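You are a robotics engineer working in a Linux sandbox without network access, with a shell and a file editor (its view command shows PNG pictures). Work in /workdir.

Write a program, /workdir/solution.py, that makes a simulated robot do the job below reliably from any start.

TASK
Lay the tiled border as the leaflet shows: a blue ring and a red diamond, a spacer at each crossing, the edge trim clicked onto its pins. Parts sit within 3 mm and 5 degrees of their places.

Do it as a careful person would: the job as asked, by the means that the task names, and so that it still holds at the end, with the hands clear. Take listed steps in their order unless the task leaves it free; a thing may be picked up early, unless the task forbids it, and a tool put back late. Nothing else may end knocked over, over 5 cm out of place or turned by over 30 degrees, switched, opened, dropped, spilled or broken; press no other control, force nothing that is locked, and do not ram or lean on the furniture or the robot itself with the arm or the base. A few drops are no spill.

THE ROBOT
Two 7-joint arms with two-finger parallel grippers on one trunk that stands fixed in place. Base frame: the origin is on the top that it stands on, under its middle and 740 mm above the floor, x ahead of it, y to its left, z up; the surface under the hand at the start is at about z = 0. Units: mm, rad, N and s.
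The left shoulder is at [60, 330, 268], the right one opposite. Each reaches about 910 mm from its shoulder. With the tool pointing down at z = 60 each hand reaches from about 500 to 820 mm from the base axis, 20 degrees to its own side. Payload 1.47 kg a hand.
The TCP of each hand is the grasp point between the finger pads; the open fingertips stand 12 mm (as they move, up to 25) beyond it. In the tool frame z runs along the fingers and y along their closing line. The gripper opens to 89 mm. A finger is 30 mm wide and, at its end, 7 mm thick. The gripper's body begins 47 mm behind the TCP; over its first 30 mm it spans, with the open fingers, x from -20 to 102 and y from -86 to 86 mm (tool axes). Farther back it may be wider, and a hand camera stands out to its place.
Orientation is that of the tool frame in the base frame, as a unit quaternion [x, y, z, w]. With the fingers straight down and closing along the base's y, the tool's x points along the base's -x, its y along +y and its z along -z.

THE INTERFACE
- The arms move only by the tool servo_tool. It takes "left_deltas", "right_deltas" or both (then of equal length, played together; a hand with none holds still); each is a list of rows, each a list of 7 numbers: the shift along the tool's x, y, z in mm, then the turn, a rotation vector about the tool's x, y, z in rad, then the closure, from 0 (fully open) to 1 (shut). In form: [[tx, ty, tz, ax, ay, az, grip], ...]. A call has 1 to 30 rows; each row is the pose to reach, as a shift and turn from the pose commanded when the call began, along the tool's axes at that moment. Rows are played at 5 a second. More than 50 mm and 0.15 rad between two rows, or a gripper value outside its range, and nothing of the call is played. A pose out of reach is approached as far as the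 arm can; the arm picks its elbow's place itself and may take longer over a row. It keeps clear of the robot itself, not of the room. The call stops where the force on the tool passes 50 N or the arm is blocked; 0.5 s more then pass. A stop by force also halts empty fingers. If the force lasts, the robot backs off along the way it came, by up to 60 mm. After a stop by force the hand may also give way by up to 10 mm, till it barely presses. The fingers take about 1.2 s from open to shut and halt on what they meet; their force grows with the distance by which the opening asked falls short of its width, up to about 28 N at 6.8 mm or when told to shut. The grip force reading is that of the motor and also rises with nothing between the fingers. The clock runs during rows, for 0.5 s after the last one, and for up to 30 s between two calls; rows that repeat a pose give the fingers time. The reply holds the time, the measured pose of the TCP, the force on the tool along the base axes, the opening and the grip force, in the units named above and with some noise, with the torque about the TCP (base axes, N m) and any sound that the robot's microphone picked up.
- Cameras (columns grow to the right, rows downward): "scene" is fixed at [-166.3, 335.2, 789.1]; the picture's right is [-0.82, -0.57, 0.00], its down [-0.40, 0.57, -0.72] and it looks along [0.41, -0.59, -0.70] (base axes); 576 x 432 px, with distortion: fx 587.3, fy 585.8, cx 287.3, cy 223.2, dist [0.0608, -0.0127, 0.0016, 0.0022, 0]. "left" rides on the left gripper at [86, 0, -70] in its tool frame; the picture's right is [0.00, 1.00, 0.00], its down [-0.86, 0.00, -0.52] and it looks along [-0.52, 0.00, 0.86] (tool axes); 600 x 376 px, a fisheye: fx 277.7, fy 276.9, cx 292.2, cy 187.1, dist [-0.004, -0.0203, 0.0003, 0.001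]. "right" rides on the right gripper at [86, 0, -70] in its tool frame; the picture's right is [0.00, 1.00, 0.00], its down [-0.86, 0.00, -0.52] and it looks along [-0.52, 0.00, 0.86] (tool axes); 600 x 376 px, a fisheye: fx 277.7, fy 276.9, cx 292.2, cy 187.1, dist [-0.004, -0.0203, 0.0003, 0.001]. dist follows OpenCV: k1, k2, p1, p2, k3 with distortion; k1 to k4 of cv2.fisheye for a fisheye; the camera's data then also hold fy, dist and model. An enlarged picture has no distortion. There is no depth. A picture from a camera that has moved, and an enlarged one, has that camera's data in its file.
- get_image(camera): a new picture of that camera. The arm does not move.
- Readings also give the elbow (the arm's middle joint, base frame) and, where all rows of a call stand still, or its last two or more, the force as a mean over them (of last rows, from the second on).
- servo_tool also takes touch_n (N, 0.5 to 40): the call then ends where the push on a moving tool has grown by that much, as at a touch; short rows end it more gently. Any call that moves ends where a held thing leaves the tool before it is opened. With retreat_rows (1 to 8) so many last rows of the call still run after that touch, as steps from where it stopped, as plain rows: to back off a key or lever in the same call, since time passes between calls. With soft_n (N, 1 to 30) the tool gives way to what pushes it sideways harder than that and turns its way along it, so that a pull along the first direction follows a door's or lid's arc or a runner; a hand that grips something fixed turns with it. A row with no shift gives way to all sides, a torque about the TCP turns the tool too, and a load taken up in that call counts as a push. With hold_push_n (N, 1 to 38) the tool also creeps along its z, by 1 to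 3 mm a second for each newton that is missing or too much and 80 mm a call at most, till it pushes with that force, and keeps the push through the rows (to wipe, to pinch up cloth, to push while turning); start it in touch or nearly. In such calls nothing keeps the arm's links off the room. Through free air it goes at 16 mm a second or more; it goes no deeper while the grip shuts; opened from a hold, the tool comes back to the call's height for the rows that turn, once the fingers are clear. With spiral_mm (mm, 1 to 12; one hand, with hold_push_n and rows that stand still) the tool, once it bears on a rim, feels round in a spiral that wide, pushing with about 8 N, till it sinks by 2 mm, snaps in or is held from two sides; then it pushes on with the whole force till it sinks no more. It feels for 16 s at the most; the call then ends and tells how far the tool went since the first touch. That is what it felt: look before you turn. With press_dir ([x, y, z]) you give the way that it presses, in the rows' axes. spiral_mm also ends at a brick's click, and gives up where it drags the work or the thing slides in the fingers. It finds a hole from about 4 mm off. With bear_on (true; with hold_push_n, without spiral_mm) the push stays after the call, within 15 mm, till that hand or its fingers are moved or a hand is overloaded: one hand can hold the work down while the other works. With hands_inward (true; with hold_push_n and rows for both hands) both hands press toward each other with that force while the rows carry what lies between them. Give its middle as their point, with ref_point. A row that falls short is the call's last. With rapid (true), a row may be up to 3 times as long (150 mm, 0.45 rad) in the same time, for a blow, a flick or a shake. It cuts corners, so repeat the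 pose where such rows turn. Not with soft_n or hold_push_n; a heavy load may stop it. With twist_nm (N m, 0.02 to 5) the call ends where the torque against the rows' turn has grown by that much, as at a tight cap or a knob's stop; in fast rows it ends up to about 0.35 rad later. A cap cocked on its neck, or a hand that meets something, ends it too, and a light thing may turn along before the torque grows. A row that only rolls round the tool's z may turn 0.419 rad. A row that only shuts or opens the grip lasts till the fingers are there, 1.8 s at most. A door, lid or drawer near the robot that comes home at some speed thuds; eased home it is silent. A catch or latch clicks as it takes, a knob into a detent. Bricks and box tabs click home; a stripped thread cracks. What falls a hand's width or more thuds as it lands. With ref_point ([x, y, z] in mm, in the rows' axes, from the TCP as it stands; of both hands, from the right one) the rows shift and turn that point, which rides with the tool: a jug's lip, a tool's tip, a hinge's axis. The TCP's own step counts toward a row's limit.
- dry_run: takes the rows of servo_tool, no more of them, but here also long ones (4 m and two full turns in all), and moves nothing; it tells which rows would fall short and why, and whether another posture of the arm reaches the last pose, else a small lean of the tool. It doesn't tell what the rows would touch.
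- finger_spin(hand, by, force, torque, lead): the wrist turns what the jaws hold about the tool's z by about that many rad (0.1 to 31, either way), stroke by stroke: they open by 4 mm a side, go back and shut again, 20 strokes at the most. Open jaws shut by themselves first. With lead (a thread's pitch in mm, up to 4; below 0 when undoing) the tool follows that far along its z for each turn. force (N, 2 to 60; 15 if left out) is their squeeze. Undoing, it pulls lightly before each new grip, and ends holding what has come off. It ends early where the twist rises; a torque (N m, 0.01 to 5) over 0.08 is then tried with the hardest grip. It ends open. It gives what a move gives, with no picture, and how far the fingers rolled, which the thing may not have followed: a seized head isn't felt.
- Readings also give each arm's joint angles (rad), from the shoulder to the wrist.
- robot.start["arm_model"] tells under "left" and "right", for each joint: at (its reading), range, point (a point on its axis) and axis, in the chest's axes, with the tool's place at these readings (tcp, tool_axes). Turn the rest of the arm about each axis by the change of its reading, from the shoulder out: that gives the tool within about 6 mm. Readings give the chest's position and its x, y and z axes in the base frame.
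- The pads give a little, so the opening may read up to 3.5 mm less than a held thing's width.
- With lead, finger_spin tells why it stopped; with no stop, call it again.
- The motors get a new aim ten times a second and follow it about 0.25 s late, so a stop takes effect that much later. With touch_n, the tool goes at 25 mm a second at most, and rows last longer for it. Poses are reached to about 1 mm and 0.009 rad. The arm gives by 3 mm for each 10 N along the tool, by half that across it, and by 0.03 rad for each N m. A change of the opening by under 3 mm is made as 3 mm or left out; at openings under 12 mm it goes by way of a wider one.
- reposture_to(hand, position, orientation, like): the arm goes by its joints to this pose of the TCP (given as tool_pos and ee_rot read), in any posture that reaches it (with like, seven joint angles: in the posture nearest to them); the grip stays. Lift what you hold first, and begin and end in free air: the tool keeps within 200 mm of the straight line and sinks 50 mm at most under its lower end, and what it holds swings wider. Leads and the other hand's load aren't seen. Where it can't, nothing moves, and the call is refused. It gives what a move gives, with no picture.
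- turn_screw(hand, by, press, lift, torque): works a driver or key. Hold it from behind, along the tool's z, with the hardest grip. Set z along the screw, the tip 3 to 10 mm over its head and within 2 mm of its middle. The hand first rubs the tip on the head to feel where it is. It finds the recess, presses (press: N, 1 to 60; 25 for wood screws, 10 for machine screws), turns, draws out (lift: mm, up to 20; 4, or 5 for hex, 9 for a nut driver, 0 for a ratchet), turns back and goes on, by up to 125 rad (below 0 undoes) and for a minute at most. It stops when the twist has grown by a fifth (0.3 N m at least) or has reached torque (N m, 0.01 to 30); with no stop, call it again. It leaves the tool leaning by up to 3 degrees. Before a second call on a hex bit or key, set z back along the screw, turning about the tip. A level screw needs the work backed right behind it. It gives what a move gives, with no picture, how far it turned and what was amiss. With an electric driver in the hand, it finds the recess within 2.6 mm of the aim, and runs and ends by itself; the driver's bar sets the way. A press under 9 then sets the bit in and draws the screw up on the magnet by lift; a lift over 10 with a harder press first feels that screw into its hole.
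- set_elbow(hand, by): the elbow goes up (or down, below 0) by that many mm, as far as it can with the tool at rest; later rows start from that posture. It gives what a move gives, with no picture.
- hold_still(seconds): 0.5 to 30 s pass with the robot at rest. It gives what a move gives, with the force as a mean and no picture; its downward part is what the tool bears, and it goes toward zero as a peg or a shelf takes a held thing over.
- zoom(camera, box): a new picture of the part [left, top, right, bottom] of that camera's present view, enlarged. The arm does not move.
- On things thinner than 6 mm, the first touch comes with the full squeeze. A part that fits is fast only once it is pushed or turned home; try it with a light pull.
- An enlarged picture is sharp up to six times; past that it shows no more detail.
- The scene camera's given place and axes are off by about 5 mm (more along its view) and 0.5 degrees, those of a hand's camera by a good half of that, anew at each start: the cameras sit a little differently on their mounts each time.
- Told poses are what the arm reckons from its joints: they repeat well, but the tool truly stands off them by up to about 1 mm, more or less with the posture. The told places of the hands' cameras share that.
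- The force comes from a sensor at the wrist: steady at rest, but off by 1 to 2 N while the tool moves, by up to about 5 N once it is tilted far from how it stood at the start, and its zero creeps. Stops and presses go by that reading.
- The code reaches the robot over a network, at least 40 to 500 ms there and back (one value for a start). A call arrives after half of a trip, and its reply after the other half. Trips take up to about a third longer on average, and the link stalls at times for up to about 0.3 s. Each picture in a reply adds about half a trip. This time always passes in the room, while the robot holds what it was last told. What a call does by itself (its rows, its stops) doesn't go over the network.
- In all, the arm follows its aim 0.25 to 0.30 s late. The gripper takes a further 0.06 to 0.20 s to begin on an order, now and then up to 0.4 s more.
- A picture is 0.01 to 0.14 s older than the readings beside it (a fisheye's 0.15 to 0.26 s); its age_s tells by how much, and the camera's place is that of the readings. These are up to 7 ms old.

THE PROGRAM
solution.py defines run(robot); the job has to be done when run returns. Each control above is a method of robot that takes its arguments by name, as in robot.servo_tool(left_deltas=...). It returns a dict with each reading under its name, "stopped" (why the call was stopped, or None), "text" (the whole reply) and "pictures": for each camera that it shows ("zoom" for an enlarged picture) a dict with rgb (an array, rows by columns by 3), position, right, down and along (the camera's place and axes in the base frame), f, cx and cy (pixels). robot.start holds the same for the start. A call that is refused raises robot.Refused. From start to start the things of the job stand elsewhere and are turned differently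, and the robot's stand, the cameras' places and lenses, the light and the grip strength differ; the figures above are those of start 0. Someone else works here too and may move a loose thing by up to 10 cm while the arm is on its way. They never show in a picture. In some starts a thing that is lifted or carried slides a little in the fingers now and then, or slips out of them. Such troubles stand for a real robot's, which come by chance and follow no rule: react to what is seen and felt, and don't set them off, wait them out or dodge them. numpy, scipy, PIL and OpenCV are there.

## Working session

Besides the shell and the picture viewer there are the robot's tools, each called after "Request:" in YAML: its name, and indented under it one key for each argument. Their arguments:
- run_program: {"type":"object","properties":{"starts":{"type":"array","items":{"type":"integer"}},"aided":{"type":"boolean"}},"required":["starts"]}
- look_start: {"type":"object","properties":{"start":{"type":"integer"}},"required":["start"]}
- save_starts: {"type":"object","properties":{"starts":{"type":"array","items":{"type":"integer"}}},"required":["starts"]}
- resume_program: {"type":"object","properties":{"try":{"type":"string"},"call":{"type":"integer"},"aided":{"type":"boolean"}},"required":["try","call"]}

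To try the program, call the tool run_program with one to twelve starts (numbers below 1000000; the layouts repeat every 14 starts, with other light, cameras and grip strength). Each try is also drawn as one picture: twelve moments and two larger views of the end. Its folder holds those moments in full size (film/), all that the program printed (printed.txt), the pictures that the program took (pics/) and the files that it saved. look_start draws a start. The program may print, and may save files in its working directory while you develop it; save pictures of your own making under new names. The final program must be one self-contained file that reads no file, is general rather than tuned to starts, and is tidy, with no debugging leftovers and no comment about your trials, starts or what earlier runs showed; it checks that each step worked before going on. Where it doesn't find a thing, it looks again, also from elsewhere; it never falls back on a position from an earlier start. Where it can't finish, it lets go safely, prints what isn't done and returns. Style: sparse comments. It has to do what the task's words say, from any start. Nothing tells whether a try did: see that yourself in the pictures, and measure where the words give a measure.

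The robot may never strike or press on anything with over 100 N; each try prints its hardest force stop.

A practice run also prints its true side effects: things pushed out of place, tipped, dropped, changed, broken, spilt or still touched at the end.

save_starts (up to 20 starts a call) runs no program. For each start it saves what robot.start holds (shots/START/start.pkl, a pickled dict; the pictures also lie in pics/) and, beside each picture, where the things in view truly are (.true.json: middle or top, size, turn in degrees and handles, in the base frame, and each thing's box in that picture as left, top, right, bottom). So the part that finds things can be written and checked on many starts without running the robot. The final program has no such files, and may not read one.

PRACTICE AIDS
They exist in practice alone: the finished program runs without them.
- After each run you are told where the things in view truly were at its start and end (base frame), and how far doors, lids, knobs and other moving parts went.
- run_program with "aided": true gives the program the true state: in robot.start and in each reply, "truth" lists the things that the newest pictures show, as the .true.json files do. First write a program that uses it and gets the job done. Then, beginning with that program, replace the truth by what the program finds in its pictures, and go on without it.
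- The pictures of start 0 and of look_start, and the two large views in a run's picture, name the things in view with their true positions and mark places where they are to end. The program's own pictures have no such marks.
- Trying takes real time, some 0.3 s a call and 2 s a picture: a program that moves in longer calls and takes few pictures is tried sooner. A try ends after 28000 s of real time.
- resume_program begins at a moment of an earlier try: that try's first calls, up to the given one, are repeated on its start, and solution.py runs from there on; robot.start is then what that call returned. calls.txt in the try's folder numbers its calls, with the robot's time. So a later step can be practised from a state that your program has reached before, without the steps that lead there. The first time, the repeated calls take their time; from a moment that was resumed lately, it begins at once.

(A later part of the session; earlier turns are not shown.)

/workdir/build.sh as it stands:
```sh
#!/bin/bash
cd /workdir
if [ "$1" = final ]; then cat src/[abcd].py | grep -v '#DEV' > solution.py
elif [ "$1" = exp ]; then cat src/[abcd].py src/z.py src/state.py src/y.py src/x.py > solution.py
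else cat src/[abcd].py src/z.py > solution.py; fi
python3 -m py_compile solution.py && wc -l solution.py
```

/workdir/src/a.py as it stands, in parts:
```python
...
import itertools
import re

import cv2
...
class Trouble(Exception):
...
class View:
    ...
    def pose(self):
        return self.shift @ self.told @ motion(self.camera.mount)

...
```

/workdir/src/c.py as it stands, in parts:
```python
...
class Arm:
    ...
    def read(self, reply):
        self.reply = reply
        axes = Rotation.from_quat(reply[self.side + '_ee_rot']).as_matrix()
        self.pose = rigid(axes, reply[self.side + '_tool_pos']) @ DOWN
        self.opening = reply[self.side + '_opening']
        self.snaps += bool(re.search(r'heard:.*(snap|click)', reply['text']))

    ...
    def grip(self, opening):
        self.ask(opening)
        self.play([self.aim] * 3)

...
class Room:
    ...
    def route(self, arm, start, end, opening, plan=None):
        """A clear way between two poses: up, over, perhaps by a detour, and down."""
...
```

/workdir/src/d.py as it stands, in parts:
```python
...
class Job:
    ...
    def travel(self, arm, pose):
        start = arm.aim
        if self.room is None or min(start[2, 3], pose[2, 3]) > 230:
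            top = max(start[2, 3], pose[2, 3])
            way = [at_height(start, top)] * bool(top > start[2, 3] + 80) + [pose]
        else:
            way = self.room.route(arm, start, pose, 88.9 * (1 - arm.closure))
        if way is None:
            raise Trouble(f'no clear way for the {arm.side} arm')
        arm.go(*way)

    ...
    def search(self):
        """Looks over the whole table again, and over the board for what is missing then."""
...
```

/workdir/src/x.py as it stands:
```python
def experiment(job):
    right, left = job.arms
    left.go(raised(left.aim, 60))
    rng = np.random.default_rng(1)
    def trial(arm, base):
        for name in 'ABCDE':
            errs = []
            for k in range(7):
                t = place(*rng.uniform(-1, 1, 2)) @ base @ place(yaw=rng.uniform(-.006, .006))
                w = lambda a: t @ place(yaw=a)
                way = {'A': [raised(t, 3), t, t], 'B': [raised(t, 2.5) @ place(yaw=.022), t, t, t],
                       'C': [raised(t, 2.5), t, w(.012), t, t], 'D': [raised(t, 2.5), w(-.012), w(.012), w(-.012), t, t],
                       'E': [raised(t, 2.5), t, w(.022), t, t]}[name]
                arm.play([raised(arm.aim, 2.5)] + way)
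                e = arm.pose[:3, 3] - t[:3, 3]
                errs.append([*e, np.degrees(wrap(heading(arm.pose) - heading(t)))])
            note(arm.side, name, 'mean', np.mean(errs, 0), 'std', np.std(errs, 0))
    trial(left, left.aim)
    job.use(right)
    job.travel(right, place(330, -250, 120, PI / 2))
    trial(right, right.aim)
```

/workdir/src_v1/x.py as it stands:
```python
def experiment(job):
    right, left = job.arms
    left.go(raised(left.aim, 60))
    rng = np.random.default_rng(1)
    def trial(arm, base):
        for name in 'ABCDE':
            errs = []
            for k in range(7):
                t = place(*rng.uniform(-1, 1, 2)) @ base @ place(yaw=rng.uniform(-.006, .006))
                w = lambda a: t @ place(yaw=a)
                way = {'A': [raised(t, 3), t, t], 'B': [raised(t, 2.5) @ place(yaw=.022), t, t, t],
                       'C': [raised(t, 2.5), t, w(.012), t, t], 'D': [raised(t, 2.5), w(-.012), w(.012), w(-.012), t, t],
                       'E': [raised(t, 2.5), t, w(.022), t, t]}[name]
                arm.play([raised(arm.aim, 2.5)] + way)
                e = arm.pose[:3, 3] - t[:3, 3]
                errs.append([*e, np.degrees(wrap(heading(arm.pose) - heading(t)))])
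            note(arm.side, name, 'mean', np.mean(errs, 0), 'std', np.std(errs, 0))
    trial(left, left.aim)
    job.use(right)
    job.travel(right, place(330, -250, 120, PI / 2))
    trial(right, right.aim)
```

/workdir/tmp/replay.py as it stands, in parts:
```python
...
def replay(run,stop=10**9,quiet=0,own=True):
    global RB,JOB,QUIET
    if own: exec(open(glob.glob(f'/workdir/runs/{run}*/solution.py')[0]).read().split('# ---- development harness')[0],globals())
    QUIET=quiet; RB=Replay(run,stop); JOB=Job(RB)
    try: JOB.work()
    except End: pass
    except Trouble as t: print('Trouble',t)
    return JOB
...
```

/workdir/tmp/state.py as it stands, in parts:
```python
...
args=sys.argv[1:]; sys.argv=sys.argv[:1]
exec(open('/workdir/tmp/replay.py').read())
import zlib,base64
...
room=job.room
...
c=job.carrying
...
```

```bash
        arm.go(*way)

    def go_to_one(self, spots, opening, down=0):
        """Brings an arm to the cheapest (cost, pose) that it reaches, and from which it can go down."""
        options = [(cost + 1.5 * arm.parked + max(0, 25 - ease) / 5 + abs(arm.unfold(pose) - arm.unfold(arm.aim))[3] / 4,
                    arm, pose) for arm in self.arms for cost, pose in spots
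                   if (ease := min(arm.ease(pose), arm.ease(raised(pose, -down)))) > 0]
        for _, arm, pose in sorted(options, key=lambda o: o[0])[:30]:
            if self.room.room_for(arm, [pose], opening) > 3:
                self.use(arm)
                way = self.room.route(arm, arm.aim, pose, max(opening, arm.opening))
                if way and arm.reaches([*way, raised(pose, -down)]):
                    arm.ask(opening)
                    arm.go(*way, rest=2)
                    return arm
        raise Trouble('a place is out of reach')

    # ------------------------------------------------------------ looking round

    def look_round(self, arm, nudge):
        self.use(arm)
        arm.ask(89)
        views = []
        for x, y, z, yaw in LOOKOUTS[arm.side]:
            self.travel(arm, place(x + nudge[0], y + nudge[1], z, yaw + nudge[2]))
            views.append(arm.look())
        return views

    def look_at_board(self, arm, board, yaws):
        self.use(arm)
        arm.ask(89)
        views = []
        for yaw in yaws:
            spots = (board @ place(x, y, 175, yaw) for x, y in ((0, 0), (0, 50), (20, 90), (0, 130)))
            self.travel(arm, next((pose for pose in spots if arm.ease(pose) > 25), board @ place(0, 170, 175, yaw)))
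            views.append(arm.look(apply(board, lattice((-88, -133, BED), (78, 133, BED), 40))))
        return views

    def explore(self):
        """Finds the board and the parts, and from three sides of the board how each camera sits."""
        views, board, nudge = [], None, NUDGES[self.searches % 3]
        self.searches += 1
        for arm in self.arms[::-1]:
            own = self.look_round(arm, nudge)
            learn_tint(arm.camera, own)
            views += own
            board = find_board(views) if board is None else board
            if board is not None:
                board = calibrate(arm.camera, self.look_at_board(arm, board, (-PI / 2, PI, PI / 2)), board)
            note('board', arm.side, None if board is None else show(board), arm.camera.mount * (1, 1, 1, 57, 57, 57))  #DEV
        if board is None or not all(arm.camera.mount.any() for arm in self.arms):
            raise Trouble('the board was not found')
        self.take_stock(views, board)

    def take_stock(self, views, board):
        laid = self.room.laid if self.room else {}
        bed = (board, *np.array(BOARD_BOXES[0], float))
        bare, table = table_map(views)
        covered = table & ~bare & ~footprint(bed, 14)
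        allowed = table & (standing(covered, board[0, 3]) < 100) & ~footprint(bed, 2)
        parts = find_tiles(views, allowed) + find_spacers(views, allowed)
        for part in parts:
            allowed &= ~footprint(part.box(), 2)
        if 'trim' not in laid:
            parts += find_trim(views, allowed)
        tents = standing(covered, board[0, 3]) > 100
        tents = cv2.dilate(tents.astype(np.uint8), np.ones((37, 1), np.uint8)) > 0
        for part in parts:
            covered &= ~(footprint(part.box(), 4) | footprint(part.box(), 20) & ~tents)
        covered = cv2.morphologyEx(covered.astype(np.uint8), cv2.MORPH_OPEN, np.ones((4, 4), np.uint8)) > 0
        self.room = Room(board, standing(covered, board[0, 3]), table & ~covered)
        self.room.loose, self.room.laid = parts, laid
        note('stock', ' '.join(f'{p.kind[0]}({p.pose[0, 3]:.0f},{p.pose[1, 3]:.0f})' for p in parts))  #DEV

    def search(self):
        """Looks over the whole table again, and over the board for what is missing then."""
        nudge = NUDGES[self.searches % 3]
        self.searches += 1
        arms = sorted(self.arms, key=lambda arm: arm.parked)
        self.take_stock([view for arm in arms for view in self.look_round(arm, nudge)], self.room.board)
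        self.unsure, views = False, None
        for kind, count in COUNTS.items():
            if sum(part.kind == kind for part in self.room.parts) < count:
                views = views or self.look_at_board(self.arms[0], self.room.board, (PI / 2, -PI / 2))
                self.retrieve(views, Part(kind, self.room.board))

    def look_for_lost(self):
        """Looks from two sides at where a part was last."""
        lost, self.lost, self.unsure = self.lost, None, True
        x, y = lost.pose[:2, 3]
        spots = [(np.hypot(*off) / 25, place(x + off[0], y + off[1], 160, k * PI / 4))
                 for off in lattice((-80, -80), (80, 80), 40) for k in range(8)]
        views, size = [], 170 if lost.kind == 'trim' else 125
        for _ in range(2):
            arm = self.go_to_one(spots, 89)
            views.append(arm.look(lattice((x - size, y - size, 15), (x + size, y + size, 15), 50)))
            spots = [spot for spot in spots if abs(wrap(heading(spot[1]) - heading(arm.aim))) > 2]
        self.unsure = not self.retrieve(views, lost)

    def retrieve(self, views, part):
        room = self.room
        pose = find_lost(views, part, room.parts)
        if pose is None:
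            return False
        part.pose = levelled(pose, part.height) if lean(pose) < 0.1 and pose[2, 3] < part.height + 3.5 else pose
        self.disturbed |= room.near_board(part)
        for slot, kind, goal in self.open_slots() if part.kind in TILES else ():
            miss = inv(goal) @ pose
            if kind == part.kind and lean(miss) < 0.05 and (abs(np.r_[miss[:3, 3], heading(miss)]) < (13, 13, 2, 0.3)).all():
                part.pose, room.laid[slot] = levelled(pose, FACE), part
                self.crooked.add(slot)
                return True
        room.loose.append(part)
        return True

    def lose(self, part, why):
        room = self.room
        room.loose = [other for other in room.loose if other is not part]
        room.laid = {slot: other for slot, other in room.laid.items() if other is not part}
        self.lost = part
        raise Trouble(why)

    def align(self, view, centre, subject=None):
        """Sets a view of the board right by the board and by the tiles that lie on it."""
        room = self.room
        others = [part for part in room.laid.values() if part is not subject]
        in_way = [part.box(1.5) for part in [subject, *others] if part and (part is subject or part.kind not in TILES)]
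        tiles = [part for part in others if part.kind in TILES and apart(part.pose, centre) < 130]
        things = [(view, board_edges(apply(inv(room.board), view.eye)), in_way + [part.box(0.6) for part in others])]
        things += [(view, TILES[tile.kind], in_way) for tile in tiles]
        frame = place(*centre[:2, 3], FACE)
        poses = [room.board] + [tile.pose for tile in tiles]
        x, found = refine(things, lambda x: [frame @ motion(x) @ inv(frame) @ T for T in poses],
                          (0.8, 0.8, 0.5, 0.001, 0.001, 0.002), (2.5, 1.5, 0.8, 0.6))
        if sum(share * count for share, count in found) > 40:
            view.shift = frame @ inv(motion(x)) @ inv(frame) @ view.shift
        note('   study', apply(view.shift, frame[:3, 3]) - frame[:3, 3], ' '.join(f'{s:.2f}/{n}' for s, n in found))  #DEV
        keep(view, [(t[1], T, t[2]) for t, T in zip(things, poses)])  #DEV
        for tile, (share, count) in zip(tiles, found[1:]):
            if count > 80 and share < 0.9 and subject is not None and apart(tile.pose, centre) < 90:
                pose, better = fit([view], tile, tile.pose, (1, 1, 0, 0, 0, 0.02), (2.5, 1.2, 0.6), in_way)
                note('   moved?', show(inv(room.board) @ tile.pose), show(inv(room.board) @ pose), f'{share:.2f} {better:.2f}')  #DEV
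                if better > max(share + 0.1, 0.85):
                    tile.pose = pose

    def study(self, arm, subject, extent):
        """A close view of a part on or over the board."""
        board = self.room.board
        middle = apply(inv(board), subject.pose[:3, 3])
        lo, hi = np.maximum(middle[:2] - extent, (-88, -122)), np.minimum(middle[:2] + extent, (66, 122))
        view = arm.look(apply(board, lattice((*lo, FACE - 4), (*hi, FACE - 4), 20)))
        view.shift = arm.shift
        self.align(view, subject.pose, subject)
        arm.shift = view.shift
        return view

    def inspect(self):
        """Measures all that has been laid, from both ends of the board."""
        room, arm = self.room, self.arms[0]
        views = self.look_at_board(arm, room.board, (PI / 2, -PI / 2)[::1 if heading(arm.aim) > 0 else -1])
        for view in views:
            self.align(view, room.board)
        for slot, part in list(room.laid.items()):
            boxes = [other.box() for other in room.laid.values()
                     if other is not part and (other.kind == 'spacer' or part.kind == 'spacer')]
            spread = (2, 2, 0, 0, 0, 0.04) if part.kind in TILES else (1, 1, 2, 0.02, 0.02, 0.01)
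            pose, share = best_fit(views, part, [part.pose, self.proper(slot)], spread, (4, 2.5, 1.5, 0.8), boxes)
            miss = inv(self.proper(slot)) @ pose
            note('  inspect', slot, show(miss), f'{share:.2f}')  #DEV
            for view in views: keep(view, [(part.edges(view), pose, boxes)])  #DEV
            if share < 0.45 or part.kind not in TILES and np.linalg.norm(miss[:3, 3]) > 4:
                self.lose(part, f'a {part.kind} part has left its place')
            if part.kind in TILES:
                part.pose = pose
        final = self.clicked
        for slot, part in room.laid.items():
            if part.kind in TILES and not (self.close(slot, 2.2, 0.06) if final else self.straight(slot, 3)):
                self.crooked.add(slot)
        self.disturbed, self.inspected = False, final and not self.crooked

    # ------------------------------------------------------------ fetching

    def ways(self, plan):
        """The way to above the part, and the way with it to above its goal."""
        arm, room = plan.arm, self.room
        there = room.route(arm, arm.aim, plan.above(70), plan.wide)
        back = there and self.way_with(plan, plan.pick)
        return (there, back) if back else None

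    def way_with(self, plan, start):
        lowest = apply(start @ inv(plan.grip), corners(plan.part.lo, plan.part.hi))[:, 2].min()
        lifted = raised(start, max(12, FACE + 7 - lowest))
        way = self.room.route(plan.arm, lifted, plan.hover, plan.part.width, plan)
        return way and [lifted] + way

    def workable(self, plan):
        self.use(plan.arm)
        ways = self.ways(plan)
        return ways and plan.arm.reaches([*ways[0], plan.pick, *ways[1], plan.goal @ plan.grip])

    def choose(self, wishes):
        """A plan that lays a part, or else one that brings a part to where it can be got at."""
        room = self.room
        strays = [part for part in room.loose if not part.on_table]
        wanted = strays or [part for part in room.loose if any(part.kind == wish[1] for wish in wishes)]
        if not wanted:
            self.unsure = True
            raise Trouble('a part was not found')
        options = []
        for arm in self.arms if not strays and not self.disturbed else ():
            plans = [(cost + 4 * self.failed[plan.key] + 1.5 * arm.parked, plan)
                     for cost, plan in room.direct_plans(arm, wanted, wishes) if self.failed[plan.key] < 2]
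            options.append(sorted(plans, key=lambda p: p[0])[:6])
        for plans in sorted(filter(None, options), key=lambda plans: plans[0][0]):
            for _, plan in plans:
                if self.workable(plan):
                    return plan

        def suits(part):
            if strays:
                return any(room.holds(arm, part, True) for arm in self.arms)
            if part not in wanted:
                return all(apart(part.pose, other.pose) > 90 for other in wanted)
            return any(cost < 2.5 for arm in self.arms for cost, _ in room.direct_plans(arm, [part], wishes))

        near = [p for p in room.loose if p not in wanted and any(apart(p.pose, w.pose) < 140 for w in wanted)]
        for parts in (wanted, near):
            holds = [(cost + 1.5 * arm.parked, arm, part, grip) for arm in self.arms for part in parts
                     for cost, grip in room.holds(arm, part, False)[:6]]
            for _, arm, part, grip in sorted(holds, key=lambda h: h[0])[:20]:
                if self.failed[Plan(arm, part, grip, None, None).key] < 2:
                    plan = room.side_plan(arm, part, grip, suits)
                    if plan and self.workable(plan):
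                        return plan
        self.unsure = True
        raise Trouble('a part is out of reach')

    def spot(self, arm, part):
        """Measures a loose part from close by."""
        view = arm.look(None if part.kind == 'trim' else part.pose[:3, 3] + lattice((-42, -42, -8), (42, 42, -8), 21))
        guesses, spread, reaches = [part.pose], (4, 4, 0, 0, 0, 0.05), (6, 4, 2, 1, 0.8)
        if not part.on_table:
            spread, reaches = (1.5, 1.5, 1, 0.03, 0.03, 0.03), (3, 2, 1, 0.8)
        elif part.kind == 'spacer':
            guesses = [part.pose @ place(yaw=k * PI / 8) for k in (0, 2, 1, -1)]
            spread, reaches = (3, 3, 0, 0, 0, 0.2), (5, 3, 1.5, 0.7)
        pose, share = best_fit([view], part, guesses, spread, reaches, enough=0.95, on_table=part.on_table)
        note('  spot', part.kind, show(pose), f'{share:.2f} moved {apart(pose, part.pose):.1f}')  #DEV
        keep(view, [(part.edges(view, part.on_table), pose, ())])  #DEV
        if share < 0.55:
            self.lose(part, 'a part is not where it was')
        part.pose = pose

    def fetch(self, wishes):
        """Brings a part to just above a wished place; None where one was only put aside."""
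        for _ in range(4):
            plan = self.choose(wishes)
            arm, part, planned = plan.arm, plan.part, plan.pick
            note('plan', arm.side, part.kind, show(part.pose), 'pick', show(plan.pick), '->', plan.slot, show(plan.goal))  #DEV
            arm.ask(plan.wide)
            self.travel(arm, plan.above(70))
            arm.keep_elbow_up()
            self.spot(arm, part)
            if apart(planned, plan.pick) > 6 or abs(wrap(heading(planned) - heading(plan.pick))) > 0.15:
                continue
            way = self.way_with(plan, plan.pick)
            if way and self.room.room_for(arm, [plan.pick], plan.wide, part) > 0.3:
                self.take(plan, way)
                return self.put_down(plan) if plan.slot is None else plan
        raise Trouble('a part could not be got at')

    def take(self, plan, way):
        arm, part = plan.arm, plan.part
        self.failed[plan.key] += 1
        arm.go_exactly(plan.above(24))
        if arm.lower(24, 5, 4.8, plan.up) < 22:
            self.lose(part, 'the fingers met something')
        arm.grip(0)
        note('  grip', arm.opening, arm.reply[arm.side + '_grip_force'])  #DEV
        if not -3.5 < arm.opening - part.width < 2:
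            self.lose(part, 'the grip missed')
        self.carrying = plan
        self.room.loose.remove(part)
        arm.go(way[0], step=12, rest=0)
        arm.go_exactly(*way[1:])
        self.check_hold(plan)
        self.failed[plan.key] -= 0.7

    def check_hold(self, plan):
        if plan.arm.opening < plan.part.width - 4:
            raise Trouble('a part slipped from the fingers')

    def release(self, plan, pose):
        self.check_hold(plan)
        self.carrying, plan.part.pose = None, pose
        if plan.slot is None:
            self.room.loose.append(plan.part)
        else:
            self.room.laid[plan.slot] = plan.part
        plan.arm.grip(plan.part.width + 6)

    def put_down(self, plan):
        arm, put = plan.arm, plan.goal @ plan.grip
        arm.go(raised(put, 28))
        if arm.lower(32, 3.5, 3) < 17:
            self.room.bare &= ~footprint((plan.goal, plan.part.lo, plan.part.hi), 10)
            self.unsure = True
            raise Trouble('something lay on the spot')
        self.release(plan, plan.goal)
        arm.go(raised(arm.aim, 60))

    def in_hand(self, plan, extent, resting=None):
        """Where the held part is; `resting` is the height of its top where it bears on something."""
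        arm, part = plan.arm, plan.part
        self.check_hold(plan)
        part.pose = arm.shift @ arm.pose @ inv(plan.grip)
        view = self.study(arm, part, extent)
        hand = view.shift @ arm.pose
        pad, roll = hand @ place(z=3 - fingertip(part.width)), 0.15 if part.kind == 'spacer' else 0.01
        slides = sorted(itertools.product((0, 5, -5, 10, -10), (0, -3), (0, 0.15, -0.15, 0.3, -0.3)),
                        key=lambda s: abs(s[0]) + abs(s[1]) + 30 * abs(s[2]))
        guesses = [pad @ motion(np.array([x, 0, z, 0, pitch, 0])) @ inv(pad) @ hand @ inv(plan.grip) for x, z, pitch in slides]
        view.camera.margin = 1.0 if part.kind == 'spacer' else -0.3
        pose, share = best_fit([view], part, guesses, (3, 0.7, 0.8, 0.005, 0.06, roll), (3, 2, 1, 0.5, 0.5),
                               axes=hand, enough=0.75)
        if resting is not None and lean(pose) < 0.025 and abs(pose[2, 3] - resting) < 2:
            pose, share = fit([view], part, at_height(pose, resting), (3, 0.7, 0.08, 0.005, 0.06, roll),
                              (1.5, 1, 0.5, 0.5), axes=hand)
        view.camera.margin = 1.2
        note('  held', show(inv(self.room.board) @ pose), f'{share:.2f} slid', show(inv(hand) @ pose @ plan.grip))  #DEV
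        keep(view, [(part.edges(view), pose, ())])  #DEV
        if share < 0.55 or lean(pose) > 0.22:
            raise Trouble('a part has shifted in the fingers')
        part.pose, plan.grip = pose, inv(pose) @ hand
        return pose

    def correction(self, pose, goal):
        """The motion that takes a part over its goal at its present height."""
        if lean(pose) < 0.025:
            pose = levelled(pose, pose[2, 3])
        return at_height(goal, pose[2, 3]) @ inv(pose)

    def on_board(self, x, y):
        return self.room.board @ place(x, y) @ inv(self.room.board)

    def proper(self, slot):
        """The pose in which a laid part belongs."""
        if isinstance(slot, tuple):
            return self.slot_pose(slot)
        pose = self.room.board @ (place(-59, 0, FACE) if slot == 'trim' else place(0, CROSSINGS[slot], FACE + 16.5))
        if slot != 'trim' and slot in self.room.laid:
            pose = pose @ place(yaw=round(heading(inv(pose) @ self.room.laid[slot].pose) / (PI / 2)) * PI / 2)
        return pose

    # ------------------------------------------------------------ tiles

    def slot_pose(self, slot):
        """Each motif's corner points to its crossing; a front tile lines up with the one behind it."""
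        room, (row, column) = self.room, slot
        x, y = ROWS[row], COLUMNS[column]
        if row and (0, column) in room.laid:
            y = np.clip((inv(room.board) @ room.laid[0, column].pose)[1, 3], max(y - 0.4, -79.9), min(y + 0.4, 79.9))
        return room.board @ place(x, y, FACE, np.arctan2(1 if column % 2 == 0 else -1, -np.sign(x)) - PI / 4)

    def open_slots(self):
        """(slot, colour, pose) of the tiles whose turn it is: blue on the left, red on the right."""
        for slots in ORDER:
            if slots := [slot for slot in slots if slot not in self.room.laid]:
                return [(slot, 'blue' if slot[1] > 1 else 'red', self.slot_pose(slot)) for slot in slots]
        return []

    def lay_tile(self):
        plan = self.fetch([(slot, kind, self.on_board(-9.5 * (slot in SLID_IN), 0) @ goal, 0.5 * (slot[1] in (1, 2)))
                           for slot, kind, goal in self.open_slots()])
        if plan is None:
            return
        arm, (row, column) = plan.arm, plan.slot
        off_rails = self.on_board(-0.9 * (row == 0), 0.9 * ((column == 0) - (column == 3)))
        for _ in range(3):
            pose = self.in_hand(plan, (90, 85))
            arm.go_exactly(self.correction(pose, off_rails @ plan.goal) @ arm.aim)
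            drop = pose[2, 3] - FACE
            went = arm.lower(drop + 3, 3.5, 3)
            note('  down', round(went, 1), 'of', round(drop, 1))  #DEV
            if went > drop - 3.5:
                break
            arm.go_exactly(raised(arm.aim, went + 2))
        else:
            self.disturbed = True
            raise Trouble('a tile does not go down')
        pose = self.in_hand(plan, (90, 85), FACE)
        arm.hop_to(levelled(plan.goal, 0) @ inv(levelled(pose, 0)) @ arm.pose, 0.25, 0.3)
        self.release(plan, plan.goal)
        self.crooked.add(plan.slot)
        self.true_up(plan.slot, arm)

    def close(self, slot, shift, turn):
        miss = inv(self.slot_pose(slot)) @ self.room.laid[slot].pose
        return np.linalg.norm(miss[:2, 3]) < shift and abs(heading(miss)) < turn

    def straight(self, slot, tries):
        """Whether a tile lies well enough to leave room for the spacers."""
        slits = min(self.crossing(k)[1].min() for k in range(3) if slot[1] - k in (0, 1))
        note('    slits', slot, round(slits, 2))  #DEV
        return (self.close(slot, 0.25 + 0.07 * tries, 0.006 + 0.0015 * tries)
                or self.close(slot, 1.2, 0.025) and slits > (2.9, 2.65)[slot[0]] - 0.05 * tries)

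    def true_up(self, slot, arm=None):
        """Checks a laid tile and slides it to its place with the fingertips on its face."""
        tile, lag, last = self.room.laid[slot], 0.55, None
        arm = arm or self.go_to_one([(0, place(*tile.pose[:2, 3], 98, k * PI / 2)) for k in range(4)], 22, 46)
        for tries in range(9):
            arm.go(at_height(arm.aim, max(arm.aim[2, 3], 75)), place(*tile.pose[:2, 3], 98, heading(arm.aim)), rest=2)
            view, goal = self.study(arm, tile, (90, 85)), self.slot_pose(slot)
            spacers = [part.box(1) for part in self.room.laid.values() if part.kind == 'spacer']
            pose, share = best_fit([view], tile, [tile.pose, goal if last is None else last],
                                   (2, 2, 0.1, 0.002, 0.002, 0.03), (4, 2.5, 1.5, 0.7, 0.5), spacers)
            keep(view, [(TILES[tile.kind], pose, ())])  #DEV
            if share < 0.6:
                self.lose(tile, 'a tile does not lie flat in its place')
            tile.pose = levelled(pose, FACE)
            miss, turn = goal[:2, 3] - pose[:2, 3], wrap(heading(goal) - heading(pose))
            note('  tile', slot, 'off', -miss, round(-np.degrees(turn), 2), f'{share:.2f}')  #DEV
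            if self.straight(slot, tries) or (spacers or tries > 6) and tries > 1 and self.close(slot, 2, 0.05):
                return self.crooked.remove(slot)
            if last is not None and apart(last, pose) < 0.15:
                lag += 0.3
            arm.ask(22)
            arm.go_exactly(at_height(arm.aim, 70), place(*pose[:2, 3], FACE + fingertip(22) + 3, heading(arm.aim)))
            arm.lower(6, 2.5, 1.5)
            turn = (turn + 0.008 * np.sign(turn)) * (abs(turn) > 0.005)
            length = np.linalg.norm(miss)
            miss *= (length > 0.2) * (1 + (lag + 0.04 * length) / max(length, 0.2))
            pressed, aim = raised(arm.aim, -1.1), place(*miss, -1.7) @ swivelled(arm.aim, turn)
            arm.move(pressed, pressed, aim, aim, aim, raised(aim, 6), step=3, rest=0)
            last, tile.pose = tile.pose, goal
        raise Trouble('a tile could not be set straight')

    # ------------------------------------------------------------ spacers

    def crossing(self, k):
        """The middle of the free cross between four tiles, and the widths of its two slits."""
        room = self.room
        frame = room.board @ place(0, CROSSINGS[k])
        lo, hi = np.full(2, -9.0), np.full(2, 9.0)
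        for slot in itertools.product((0, 1), (k, k + 1)):
            pose = inv(frame) @ (room.laid[slot].pose if slot in room.laid else self.slot_pose(slot))
            pose = place(*pose[:2, 3], 0, wrap(heading(pose), PI / 2))
            side = np.sign(pose[:2, 3])
            near = apply(pose, np.c_[-side * np.array([[25, 25], [25, 15], [15, 25]]), np.zeros(3)])
            for axis in (0, 1):
                edge = near[[0, axis + 1], axis]
                if side[axis] > 0:
                    hi[axis] = min(hi[axis], *edge)
                else:
                    lo[axis] = max(lo[axis], *edge)
        return frame @ place(*(lo + hi) / 2, FACE + 16.5), hi - lo

    def set_spacer(self):
        room = self.room
        plan = self.fetch([(k, 'spacer', self.crossing(k)[0] @ place(yaw=turn * PI / 2), 0.0)
                           for k in range(3) if k not in room.laid for turn in range(4)])
        if plan is None:
            return
        arm, foot = plan.arm, place(z=-25.5)
        for tries, offset in enumerate(((0, 0), (0, 0), (0, 0), (0, 0.4), (0, -0.4), (0.4, 0), (-0.4, 0))):
            pose = self.in_hand(plan, (48, 48))
            middle, slits = self.crossing(plan.slot)
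            plan.goal = place(*middle[:3, 3], heading(plan.goal))
            move = self.correction(pose @ foot, place(*offset) @ plan.goal @ foot)
            goal = move @ arm.pose
            arm.go_exactly(move @ arm.aim)
            arm.hop_to(goal, 0.3)
            drop = (move @ pose)[2, 3] + arm.aim[2, 3] - goal[2, 3] - plan.goal[2, 3]
            went = arm.lower(drop + 3.5, 3, 1.3)
            if went < drop - 3 and tries:
                went += arm.lower(drop + 3.5 - went, 8, 1.3)
            note('  down', round(went, 1), 'of', round(drop, 1), 'slits', slits)  #DEV
            if went > drop - 2:
                break
            arm.go_exactly(raised(arm.aim, went + 12 - drop))
        else:
            self.disturbed = True
            raise Trouble('a spacer does not go in')
        self.release(plan, plan.goal)
        arm.go(raised(arm.aim, 45), rest=2)
        view = self.study(arm, plan.part, (48, 48))
        tiles = [part.box() for part in room.laid.values() if part.kind in TILES]
        pose, share = fit([view], plan.part, plan.goal, (0.5, 0.5, 2, 0.03, 0.03, 0.03), (2, 1, 0.6), tiles)
        note('  spacer', show(inv(room.board) @ pose), f'{share:.2f}')  #DEV
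        keep(view, [(plan.part.edges(view), pose, tiles)])  #DEV
        if share < 0.5 or pose[2, 3] > plan.goal[2, 3] + 2.5:
            self.lose(plan.part, 'a spacer does not sit in its crossing')

    # ------------------------------------------------------------ trim

    def lay_trim(self):
        seat, low = self.proper('trim'), DEPTHS['trim'] + 0.9
        plan = self.fetch([('trim', 'trim', raised(seat, low), 0.0)])
        if plan is None:
            return
        arm = plan.arm
        for _ in range(4):
            pose = self.in_hand(plan, (50, 125))
            over = self.correction(pose, seat) @ arm.aim
            down = pose[2, 3] - 16 - 24
            arm.go_exactly(self.on_board(-2.5, 0) @ over)
            went = arm.lower(down, 4, 3)
            if went > down - 1.5:
                arm.go(raised(over, -down), step=3)
                rest = 40 - FACE - low + max(0, 0.5 + FACE - (arm.shift @ arm.aim)[2, 3] + fingertip(14)) * 0
                rest = (arm.shift @ arm.aim)[2, 3] - fingertip(14) - FACE - 0.9
                went = arm.lower(rest, 4, 1.5)
                note('  down', round(went, 1), 'of', round(rest, 1))  #DEV
                if went > min(rest - 1, 4):
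                    break
            arm.go_exactly(over)
        else:
            raise Trouble('the trim does not find its pins')
        self.release(plan, seat)
        arm.go(raised(arm.aim, 50), rest=2)
        view = self.study(arm, plan.part, (50, 125))
        pose, share = best_fit([view], plan.part, [raised(seat, z) for z in (1.5, 5, 9)],
                               (0.7, 0.7, 1, 0.01, 0.005, 0.005), (2, 1, 0.6))
        miss = inv(seat) @ pose
        note('  trim', show(miss), f'{share:.2f}')  #DEV
        keep(view, [(plan.part.edges(view), pose, ())])  #DEV
        if share < 0.45 or np.linalg.norm(miss[:2, 3]) > 2.5 or miss[2, 3] > 7:
            plan.part.pose = pose
            self.lose(plan.part, 'the trim does not sit on its pins')

    def press_trim(self):
        seat = self.proper('trim')
        spots = [(abs(y) / 20, seat @ place(0, y, fingertip(0) + 36, yaw))
                 for y in (0, 20, -20, 40, -40, 60, -60) for yaw in (PI / 2, -PI / 2)]
        arm = self.go_to_one(spots, 0, 44)
        arm.grip(0)
        arm.go_exactly(inv(arm.shift) @ raised(arm.aim, -30))
        arm.lower(9, 3, 1.5)
        top, snaps = arm.pose, arm.snaps
        for force in (18, 28, 38, None):
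            if force:
                arm.play([arm.aim] * 8, hold_push_n=force, soft_n=3)
            else:
                arm.play([raised(arm.aim, -z) for z in (1.3, 2.6, 2.6, 2.6)])
            note('  press', force, show(arm.pose), arm.reply[arm.side + '_ft_force'], brief(arm.reply))  #DEV
            if arm.snaps > snaps:
                break
        self.clicked = arm.snaps > 0
        arm.move(raised(arm.aim, 60), step=10)
        if not self.clicked:
            raise Trouble('the trim does not click')

    # ------------------------------------------------------------ the whole

    def let_go(self):
        """Sets down what is still held, on a free spot if it can, and lifts the open hands clear."""
        plan = self.carrying
        if plan:
            arm, part = plan.arm, plan.part
            arm.play([arm.aim] * 3)
            part.pose = arm.pose @ inv(plan.grip)
            if arm.opening > part.width - 4:
                self.failed[plan.key] += 0.7
                aside = self.room.side_plan(arm, part, plan.grip, lambda _: True)
                way = aside and self.way_with(aside, arm.aim)
                if way and arm.move(way[0], step=12) and arm.move(*way[1:]):
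                    arm.move(raised(aside.goal @ aside.grip, 30))
                if arm.opening > part.width - 4:
                    arm.lower(70, 3.5, 3)
                part.pose = arm.pose @ inv(plan.grip)
            self.carrying, self.lost = None, part
        for arm in self.arms:
            if not arm.parked and arm.aim[2, 3] < 110:
                arm.grip(min(arm.opening + 8, 89))
                arm.move(at_height(arm.aim, 120), step=15)

    def next_step(self):
        room = self.room
        if room is None:
            return self.explore
        self.crooked &= set(room.laid)
        steps = [(self.lost, self.look_for_lost), (self.unsure, self.search),
                 (any(not part.on_table for part in room.loose), lambda: self.fetch([])),
                 (self.disturbed, self.inspect), (self.crooked, lambda: self.true_up(min(self.crooked))),
                 (self.open_slots(), self.lay_tile), (any(k not in room.laid for k in range(3)), self.set_spacer),
                 ('trim' not in room.laid, self.lay_trim), (not self.clicked, self.press_trim),
                 (not self.inspected, self.inspect)]
        return next((step for due, step in steps if due), None)

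    def undone(self):
        laid = self.room.laid if self.room else {}
        tiles = sum(isinstance(slot, tuple) and slot not in self.crooked for slot in laid)
        spacers = sum(k in laid for k in range(3))
        return [text for text, due in ((f'{8 - tiles} tiles', tiles < 8), (f'{3 - spacers} spacers', spacers < 3),
                                       ('the trim', not self.clicked), ('the last check', not self.inspected)) if due]

    def work(self):
        """Takes step after step till all is done, or till too many in a row bring no progress."""
        best = idle = 0
        while (step := self.next_step()) and idle < 22:
            try:
                step()
            except (Trouble, self.robot.Refused) as trouble:
                note('TROUBLE', trouble)  #DEV
                print('Trouble:', trouble)
                self.let_go()
            done = len(self.room.laid) if self.room else 0
            best, idle = max(best, done), 0 if done > best else idle + 1

    def finish(self):
        self.let_go()
        for arm in self.arms:
            arm.ask(89)
        self.use(None)


def run(robot):
    job = Job(robot)
    try:
        job.work()
    finally:
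        with contextlib.suppress(Trouble, robot.Refused):
            job.finish()
        print('Not done: ' + ', '.join(job.undone()) if job.undone() else 'The border is laid.')
EOF
python3 - <<'EOF'
s=open('/workdir/src/d.py').read()
s=s.replace("                rest = 40 - FACE - low + max(0, 0.5 + FACE - (arm.shift @ arm.aim)[2, 3] + fingertip(14)) * 0\n","")
s=s.replace("        top, snaps = arm.pose, arm.snaps\n","        snaps = arm.snaps\n")
open('/workdir/src/d.py','w').write(s)
s=open('/workdir/src/a.py').read()
s=s.replace("import collections\n","import collections\nimport contextlib\n")
open('/workdir/src/a.py','w').write(s)
s=open('/workdir/src/c.py').read()
s=s.replace('''    @staticmethod
    def cells''','''    def near_board(self, part):
        return (abs(apply(inv(self.board), part.pose[:3, 3])[:2]) < np.add((85, 130), part.hi[1])).all()

    @staticmethod
    def cells''')
open('/workdir/src/c.py','w').write(s)
EOF
./build.sh; python3 -m pyflakes solution.py 2>/dev/null | head
```

```text
1625 solution.py
```

```bash
cd /workdir && python3 - <<'EOF'
s=open('src/d.py').read()
old=s[s.index("        start = arm.aim\n        if self.room is None"):s.index("        if way is None:\n            raise Trouble(f'no clear way")]
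s=s.replace(old,"""        free = self.room is None or min(arm.aim[2, 3], pose[2, 3]) > 230
        way = [pose] if free else self.room.route(arm, arm.aim, pose, 88.9 * (1 - arm.closure))
""")
s=s.replace("for arm in self.arms if not strays and not self.disturbed else ():","for arm in () if strays else self.arms:")
s=s.replace("self.clicked = arm.snaps > 0","self.clicked = any(arm.snaps for arm in self.arms)")
s=s.replace("""                arm.grip(min(arm.opening + 8, 89))
""","""                if arm.closure == 1:
                    arm.grip(min(arm.opening + 8, 89))
""")
open('src/d.py','w').write(s)
s=open('src/c.py').read()
s=s.replace("bool(re.search(r'heard:.*(snap|click)', reply['text']))","any('heard' in line and 'snap' in line for line in reply['text'].split('\\n'))")
open('src/c.py','w').write(s)
s=open('src/a.py').read()
s=s.replace("import re\n","")
open('src/a.py','w').write(s)
EOF
./build.sh; cat > tmp/t6.py <<'EOF'
import sys; sys.argv=sys.argv[:1]
exec(open('/workdir/tmp/replay.py').read())
replay('013',45,0,own=False)
EOF
python3 tmp/t6.py 2>&1 | tail -12
```

```text
1621 solution.py
 10   cut left [306.70 -57.60 174.60 y-90.16 l0.3] aim [326.00 -138.00 175.00 y-90.00 l0.0] [0.2, -0.1, -0.2] 
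 10 TROUBLE the left arm was stopped on its way
Trouble: the left arm was stopped on its way
replay ends at 10 servo_tool
```

```bash
cd /workdir && sed -i 's/if arm.ease(pose) > 25), board/if arm.ease(pose) > 40), board/' src/d.py && ./build.sh && python3 tmp/t6.py 2>&1 | tail -12
```

```text
1621 solution.py
 15 board left [305.38 -230.46 0.00 y0.20 l0.0] [ 0.69  2.55 -3.61  0.17  0.03  0.04]
 17   cut right [220.00 -600.20 280.00 y90.08 l0.2] aim [300.00 -620.00 250.00 y90.00 l0.0] [-0.2, 0.2, 0.1] 
 17 TROUBLE the right arm was stopped on its way
Trouble: the right arm was stopped on its way
 18   cut right [300.10 -620.40 249.90 y90.08 l0.2] aim [220.00 -600.00 280.00 y90.00 l0.0] [0.0, 0.1, -0.1] 
 18 TROUBLE the right arm was stopped on its way
Trouble: the right arm was stopped on its way
replay ends at 18 servo_tool
```

Request:
run_program:
  starts: [29,30,31,32]

```text
start 29: the program ran to its end; ended at 1278 s after 618 calls; force stops 0; side effects: none; picture: runs/016_start29/film.png
truly, at the start (base frame, mm): blue cement tile middle [373.0, -44.0, 8.0], turned 1.0 degrees; blue cement tile middle [370.0, -543.0, 8.0], turned -89.0 degrees; blue cement tile middle [288.0, 73.0, 8.0], turned 82.0 degrees; blue cement tile middle [219.0, -443.0, 8.0], turned -177.0 degrees; red cement tile middle [373.0, -466.0, 8.0], turned 86.0 degrees; red cement tile middle [266.0, -6.0, 8.0], turned 176.0 degrees; red cement tile middle [294.0, -430.0, 8.0], turned 1.0 degrees; red cement tile middle [385.0, 53.0, 8.0], turned -94.0 degrees; green cross spacer middle [202.0, -70.0, 13.0], turned -54.0 degrees; green cross spacer middle [107.0, -22.0, 13.0], turned -75.0 degrees; green cross spacer middle [143.0, 91.0, 13.0], turned -64.0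 degrees; front edge trim middle [196.0, -228.0, 8.0], turned -90.0 degrees; leaflet middle [533.0, -273.0, 133.0], turned -91.0 degrees; chrome cover dome middle [275.0, 190.0, 12.0], turned -90.0 degrees; red handwheel middle [360.0, 230.0, 11.0], turned -90.0 degrees; brass bonnet middle [190.0, 205.0, 29.0], turned -90.0 degrees
truly, at the end (base frame, mm): blue cement tile middle [279.0, -151.0, 20.0], turned -90.0 degrees; blue cement tile middle [332.0, -203.0, 20.0], turned 90.0 degrees; blue cement tile middle [332.0, -150.0, 20.0], turned -180.0 degrees; blue cement tile middle [279.0, -203.0, 20.0], turned 0.0 degrees; red cement tile middle [279.0, -257.0, 20.0], turned -90.0 degrees; red cement tile middle [332.0, -310.0, 20.0], turned 90.0 degrees; red cement tile middle [279.0, -310.0, 20.0], turned 0.0 degrees; red cement tile middle [332.0, -257.0, 20.0], turned -180.0 degrees; green cross spacer middle [306.0, -177.0, 32.0], turned -90.0 degrees; green cross spacer middle [306.0, -284.0, 32.0], turned -90.0 degrees; green cross spacer middle [306.0, -231.0, 32.0], turned -90.0 degrees; front edge trim middle [246.0, -230.0, 21.0], turned -90.0 degrees; red handwheel middle [360.0, 230.0, 11.0], turned -90.0 degrees; chrome cover dome middle [275.0, 190.0, 12.0], turned -90.0 degrees; brass bonnet middle [190.0, 205.0, 29.0], turned -90.0 degrees; leaflet middle [564.0, 475.0, 133.0], turned -90.0 degrees
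Trouble: the right arm was stopped on its way
Trouble: a part slipped from the fingers
Trouble: the trim does not sit on its pins
Trouble: a part was not found
Trouble: a part was not found
Trouble: a part was not found
Trouble: a part was not found
Trouble: a part was not found
Trouble: a part was not found
Trouble: a part was not found
Trouble: a part was not found
Trouble: a part was not found
Trouble: a part was not found
Not done: the trim, the last check

start 30: the program ran to its end; ended at 602 s after 319 calls; force stops 0; side effects: none; picture: runs/016_start30/film.png
truly, at the start (base frame, mm): blue cement tile middle [378.0, -57.0, 8.0], turned 2.0 degrees; blue cement tile middle [316.0, -514.0, 8.0], turned -85.0 degrees; blue cement tile middle [273.0, 37.0, 8.0], turned 99.0 degrees; blue cement tile middle [220.0, -417.0, 8.0], turned -151.0 degrees; red cement tile middle [405.0, -435.0, 8.0], turned 101.0 degrees; red cement tile middle [290.0, -48.0, 8.0], turned 172.0 degrees; red cement tile middle [298.0, -432.0, 8.0], turned 4.0 degrees; red cement tile middle [370.0, 91.0, 8.0], turned -105.0 degrees; green cross spacer middle [180.0, -58.0, 13.0], turned -106.0 degrees; green cross spacer middle [110.0, -80.0, 13.0], turned -85.0 degrees; green cross spacer middle [205.0, 109.0, 13.0], turned -76.0 degrees; front edge trim middle [166.0, -216.0, 8.0], turned -87.0 degrees; leaflet middle [551.0, -165.0, 133.0], turned -84.0 degrees; chrome cover dome middle [275.0, 190.0, 12.0], turned -90.0 degrees; red handwheel middle [360.0, 230.0, 11.0], turned -90.0 degrees; brass bonnet middle [190.0, 205.0, 29.0], turned -90.0 degrees
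truly, at the end (base frame, mm): blue cement tile middle [332.0, -150.0, 20.0], turned -180.0 degrees; blue cement tile middle [278.0, -150.0, 20.0], turned -90.0 degrees; blue cement tile middle [332.0, -203.0, 20.0], turned 90.0 degrees; blue cement tile middle [278.0, -203.0, 20.0], turned 0.0 degrees; red cement tile middle [279.0, -310.0, 20.0], turned 0.0 degrees; red cement tile middle [332.0, -310.0, 20.0], turned 90.0 degrees; red cement tile middle [332.0, -257.0, 20.0], turned 180.0 degrees; red cement tile middle [278.0, -257.0, 20.0], turned -90.0 degrees; green cross spacer middle [306.0, -230.0, 32.0], turned 0.0 degrees; green cross spacer middle [305.0, -284.0, 32.0], turned -90.0 degrees; green cross spacer middle [306.0, -177.0, 32.0], turned -90.0 degrees; front edge trim middle [246.0, -230.0, 20.0], turned -90.0 degrees; red handwheel middle [360.0, 230.0, 11.0], turned -90.0 degrees; chrome cover dome middle [275.0, 190.0, 12.0], turned -90.0 degrees; brass bonnet middle [190.0, 205.0, 29.0], turned -90.0 degrees; leaflet middle [564.0, 475.0, 133.0], turned -90.0 degrees
Trouble: the grip missed
The border is laid.

start 31: the program ran to its end; ended at 551 s after 344 calls; force stops 0; side effects: none; picture: runs/016_start31/film.png
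truly, at the start (base frame, mm): blue cement tile middle [390.0, -40.0, 8.0], turned 3.0 degrees; blue cement tile middle [305.0, -509.0, 8.0], turned -86.0 degrees; blue cement tile middle [314.0, 79.0, 8.0], turned 104.0 degrees; blue cement tile middle [219.0, -467.0, 8.0], turned -179.0 degrees; red cement tile middle [379.0, -453.0, 8.0], turned 73.0 degrees; red cement tile middle [283.0, -1.0, 8.0], turned 176.0 degrees; red cement tile middle [292.0, -410.0, 8.0], turned -7.0 degrees; red cement tile middle [447.0, 53.0, 8.0], turned -59.0 degrees; green cross spacer middle [227.0, -61.0, 13.0], turned -90.0 degrees; green cross spacer middle [159.0, 33.0, 13.0], turned -106.0 degrees; green cross spacer middle [75.0, -66.0, 13.0], turned -75.0 degrees; front edge trim middle [169.0, -177.0, 8.0], turned -86.0 degrees; leaflet middle [531.0, -225.0, 133.0], turned -90.0 degrees; chrome cover dome middle [275.0, 190.0, 12.0], turned -90.0 degrees
truly, at the end (base frame, mm): blue cement tile middle [332.0, -204.0, 20.0], turned 90.0 degrees; blue cement tile middle [332.0, -150.0, 20.0], turned -180.0 degrees; blue cement tile middle [279.0, -204.0, 20.0], turned 0.0 degrees; blue cement tile middle [279.0, -150.0, 20.0], turned -90.0 degrees; red cement tile middle [279.0, -309.0, 20.0], turned 0.0 degrees; red cement tile middle [332.0, -310.0, 20.0], turned 90.0 degrees; red cement tile middle [332.0, -257.0, 20.0], turned -180.0 degrees; red cement tile middle [278.0, -257.0, 20.0], turned -90.0 degrees; green cross spacer middle [305.0, -177.0, 32.0], turned -90.0 degrees; green cross spacer middle [305.0, -231.0, 32.0], turned -90.0 degrees; green cross spacer middle [306.0, -283.0, 32.0], turned 0.0 degrees; front edge trim middle [246.0, -230.0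, 20.0], turned -90.0 degrees; chrome cover dome middle [275.0, 190.0, 12.0], turned -90.0 degrees; blue index button middle [270.0, 275.0, 7.0], turned -90.0 degrees; brass bonnet middle [190.0, 205.0, 29.0], turned -90.0 degrees; brass jumper middle [175.0, 285.0, 15.0], turned -90.0 degrees
Trouble: the right arm was stopped on its way
The border is laid.

start 32: the program ran to its end; ended at 604 s after 317 calls; force stops 0; side effects: none; picture: runs/016_start32/film.png
truly, at the start (base frame, mm): blue cement tile middle [429.0, -94.0, 8.0], turned 18.0 degrees; blue cement tile middle [413.0, -586.0, 8.0], turned -76.0 degrees; blue cement tile middle [368.0, -16.0, 8.0], turned 89.0 degrees; blue cement tile middle [238.0, -504.0, 8.0], turned -165.0 degrees; red cement tile middle [443.0, -458.0, 8.0], turned 90.0 degrees; red cement tile middle [333.0, -97.0, 8.0], turned -169.0 degrees; red cement tile middle [337.0, -498.0, 8.0], turned -27.0 degrees; red cement tile middle [579.0, -60.0, 8.0], turned -93.0 degrees; green cross spacer middle [262.0, -119.0, 13.0], turned -68.0 degrees; green cross spacer middle [184.0, -106.0, 13.0], turned -54.0 degrees; green cross spacer middle [155.0, -6.0, 13.0], turned -50.0 degrees; front edge trim middle [178.0, -249.0, 8.0], turned -80.0 degrees; chrome cover dome middle [325.0, 140.0, 12.0], turned -90.0 degrees; leaflet middle [601.0, -320.0, 133.0], turned -95.0 degrees; red handwheel middle [410.0, 180.0, 11.0], turned -90.0 degrees; brass bonnet middle [240.0, 155.0, 29.0], turned -90.0 degrees
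truly, at the end (base frame, mm): blue cement tile middle [329.0, -201.0, 20.0], turned -89.0 degrees; blue cement tile middle [329.0, -255.0, 20.0], turned 0.0 degrees; blue cement tile middle [382.0, -200.0, 20.0], turned -180.0 degrees; blue cement tile middle [382.0, -255.0, 20.0], turned 90.0 degrees; red cement tile middle [328.0, -307.0, 20.0], turned -90.0 degrees; red cement tile middle [382.0, -307.0, 20.0], turned -180.0 degrees; red cement tile middle [382.0, -360.0, 20.0], turned 90.0 degrees; red cement tile middle [329.0, -360.0, 20.0], turned 0.0 degrees; green cross spacer middle [356.0, -228.0, 32.0], turned -90.0 degrees; green cross spacer middle [356.0, -281.0, 32.0], turned -90.0 degrees; green cross spacer middle [356.0, -334.0, 32.0], turned -90.0 degrees; front edge trim middle [296.0, -280.0, 20.0], turned -90.0 degrees; chrome cover dome middle [325.0, 140.0, 12.0], turned -90.0 degrees; brass bonnet middle [240.0, 155.0, 29.0], turned -90.0 degrees; red handwheel middle [410.0, 180.0, 11.0], turned -90.0 degrees; leaflet middle [614.0, 425.0, 133.0], turned -90.0 degrees
The border is laid.
```

```bash
cd /workdir; for d in runs/01[6-9]*; do echo == $d; grep -E "TROUBLE|END|Error|REFUSED|HEARD|lost|stock| cut " $d/log.txt | cut -c1-220 | head -30; done
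```

```text
== runs/016_start29
 30 stock r(266,-5) b(373,-43) r(385,54) r(296,-431) r(375,-466) b(220,-444) b(288,74) b(371,-543) s(106,-22) s(146,91) s(203,-70) t(195,-228)
 57   cut right [361.90 -81.60 67.00 y-61.59 l0.3] aim [339.28 -136.53 68.14 y-155.94 l0.0] [-0.3, 0.2, -0.4] stopped in row 9 (right hand): the held thing left the tool; the commanded pose is now the measured one
 57 TROUBLE the right arm was stopped on its way
 66   lost blue 20 [366.49 -66.22 22.62 y-39.11 l10.6] 0.92
 77 TROUBLE a part slipped from the fingers
 86   lost blue 33 [353.51 -34.22 16.52 y-39.48 l0.8] 1.0
337 TROUBLE the trim does not sit on its pins
347   lost trim 0 False 0.6
365 stock 
371   lost trim 0 False 0.6
371 TROUBLE a part was not found
390 stock 
397   lost trim 0 False 0.6
397 TROUBLE a part was not found
417 stock 
425   lost trim 0 False 0.6
425 TROUBLE a part was not found
444 stock 
451   lost trim 0 False 0.6
451 TROUBLE a part was not found
471 stock 
479   lost trim 0 False 0.6
479 TROUBLE a part was not found
498 stock 
506   lost trim 0 False 0.6
506 TROUBLE a part was not found
526 stock 
534   lost trim 0 False 0.6
534 TROUBLE a part was not found
553 stock 
== runs/016_start30
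 30 stock r(290,-47) r(299,-433) b(378,-56) r(371,91) b(272,37) b(221,-418) r(405,-436) b(316,-516) s(111,-79) s(180,-57) s(206,109) t(166,-215)
153 TROUBLE the grip missed
161   lost red 49 [421.94 163.96 16.62 y-103.59 l0.7] 1.0
311   HEARD heard: snap
312   cut right [243.90 -232.50 103.90 y-89.68 l0.2] aim [245.94 -231.03 113.70 y-90.08 l0.1] [0.1, -0.3, 0.1] 
319 END sim [601.8] real 759 cpu 16 {'servo_tool': (229, 636), 'get_image': (9, 12), 'zoom': (59, 72), 'dry_run': (18, 17), 'set_elbow': (4, 6)}
== runs/016_start31
 30 stock r(284,-1) b(305,-509) b(390,-41) r(293,-410) b(220,-467) r(380,-453) b(315,78) r(446,51) s(75,-66) s(161,31) s(228,-61) t(169,-177)
160   cut right [310.40 78.50 103.50 y-165.75 l0.2] aim [315.16 78.36 103.14 y-166.18 l0.0] [0.0, -0.4, -0.4] 
160 TROUBLE the right arm was stopped on its way
334   HEARD heard: snap
335   cut left [244.10 -226.10 93.60 y90.32 l1.1] aim [247.30 -232.40 114.10 y90.32 l0.6] [0.5, -0.4, -0.1] 
344 END sim [550.5] real 723 cpu 17 {'servo_tool': (246, 593), 'get_image': (9, 11), 'zoom': (62, 69), 'dry_run': (24, 29), 'set_elbow': (3, 4)}
== runs/016_start32
 30 stock b(369,-14) r(336,-498) b(238,-504) r(333,-95) r(443,-458) b(428,-93) b(412,-586) r(578,-58) s(157,-6) s(184,-105) s(262,-118) t(178,-248)
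309   HEARD heard: snap
310   cut right [294.30 -280.40 106.30 y-89.68 l0.0] aim [295.94 -280.18 113.70 y-90.02 l0.1] [0.0, 0.1, 0.0] 
317 END sim [603.5] real 751 cpu 17 {'servo_tool': (227, 619), 'get_image': (9, 13), 'zoom': (62, 81), 'dry_run': (18, 18), 'set_elbow': (1, 2)}
```

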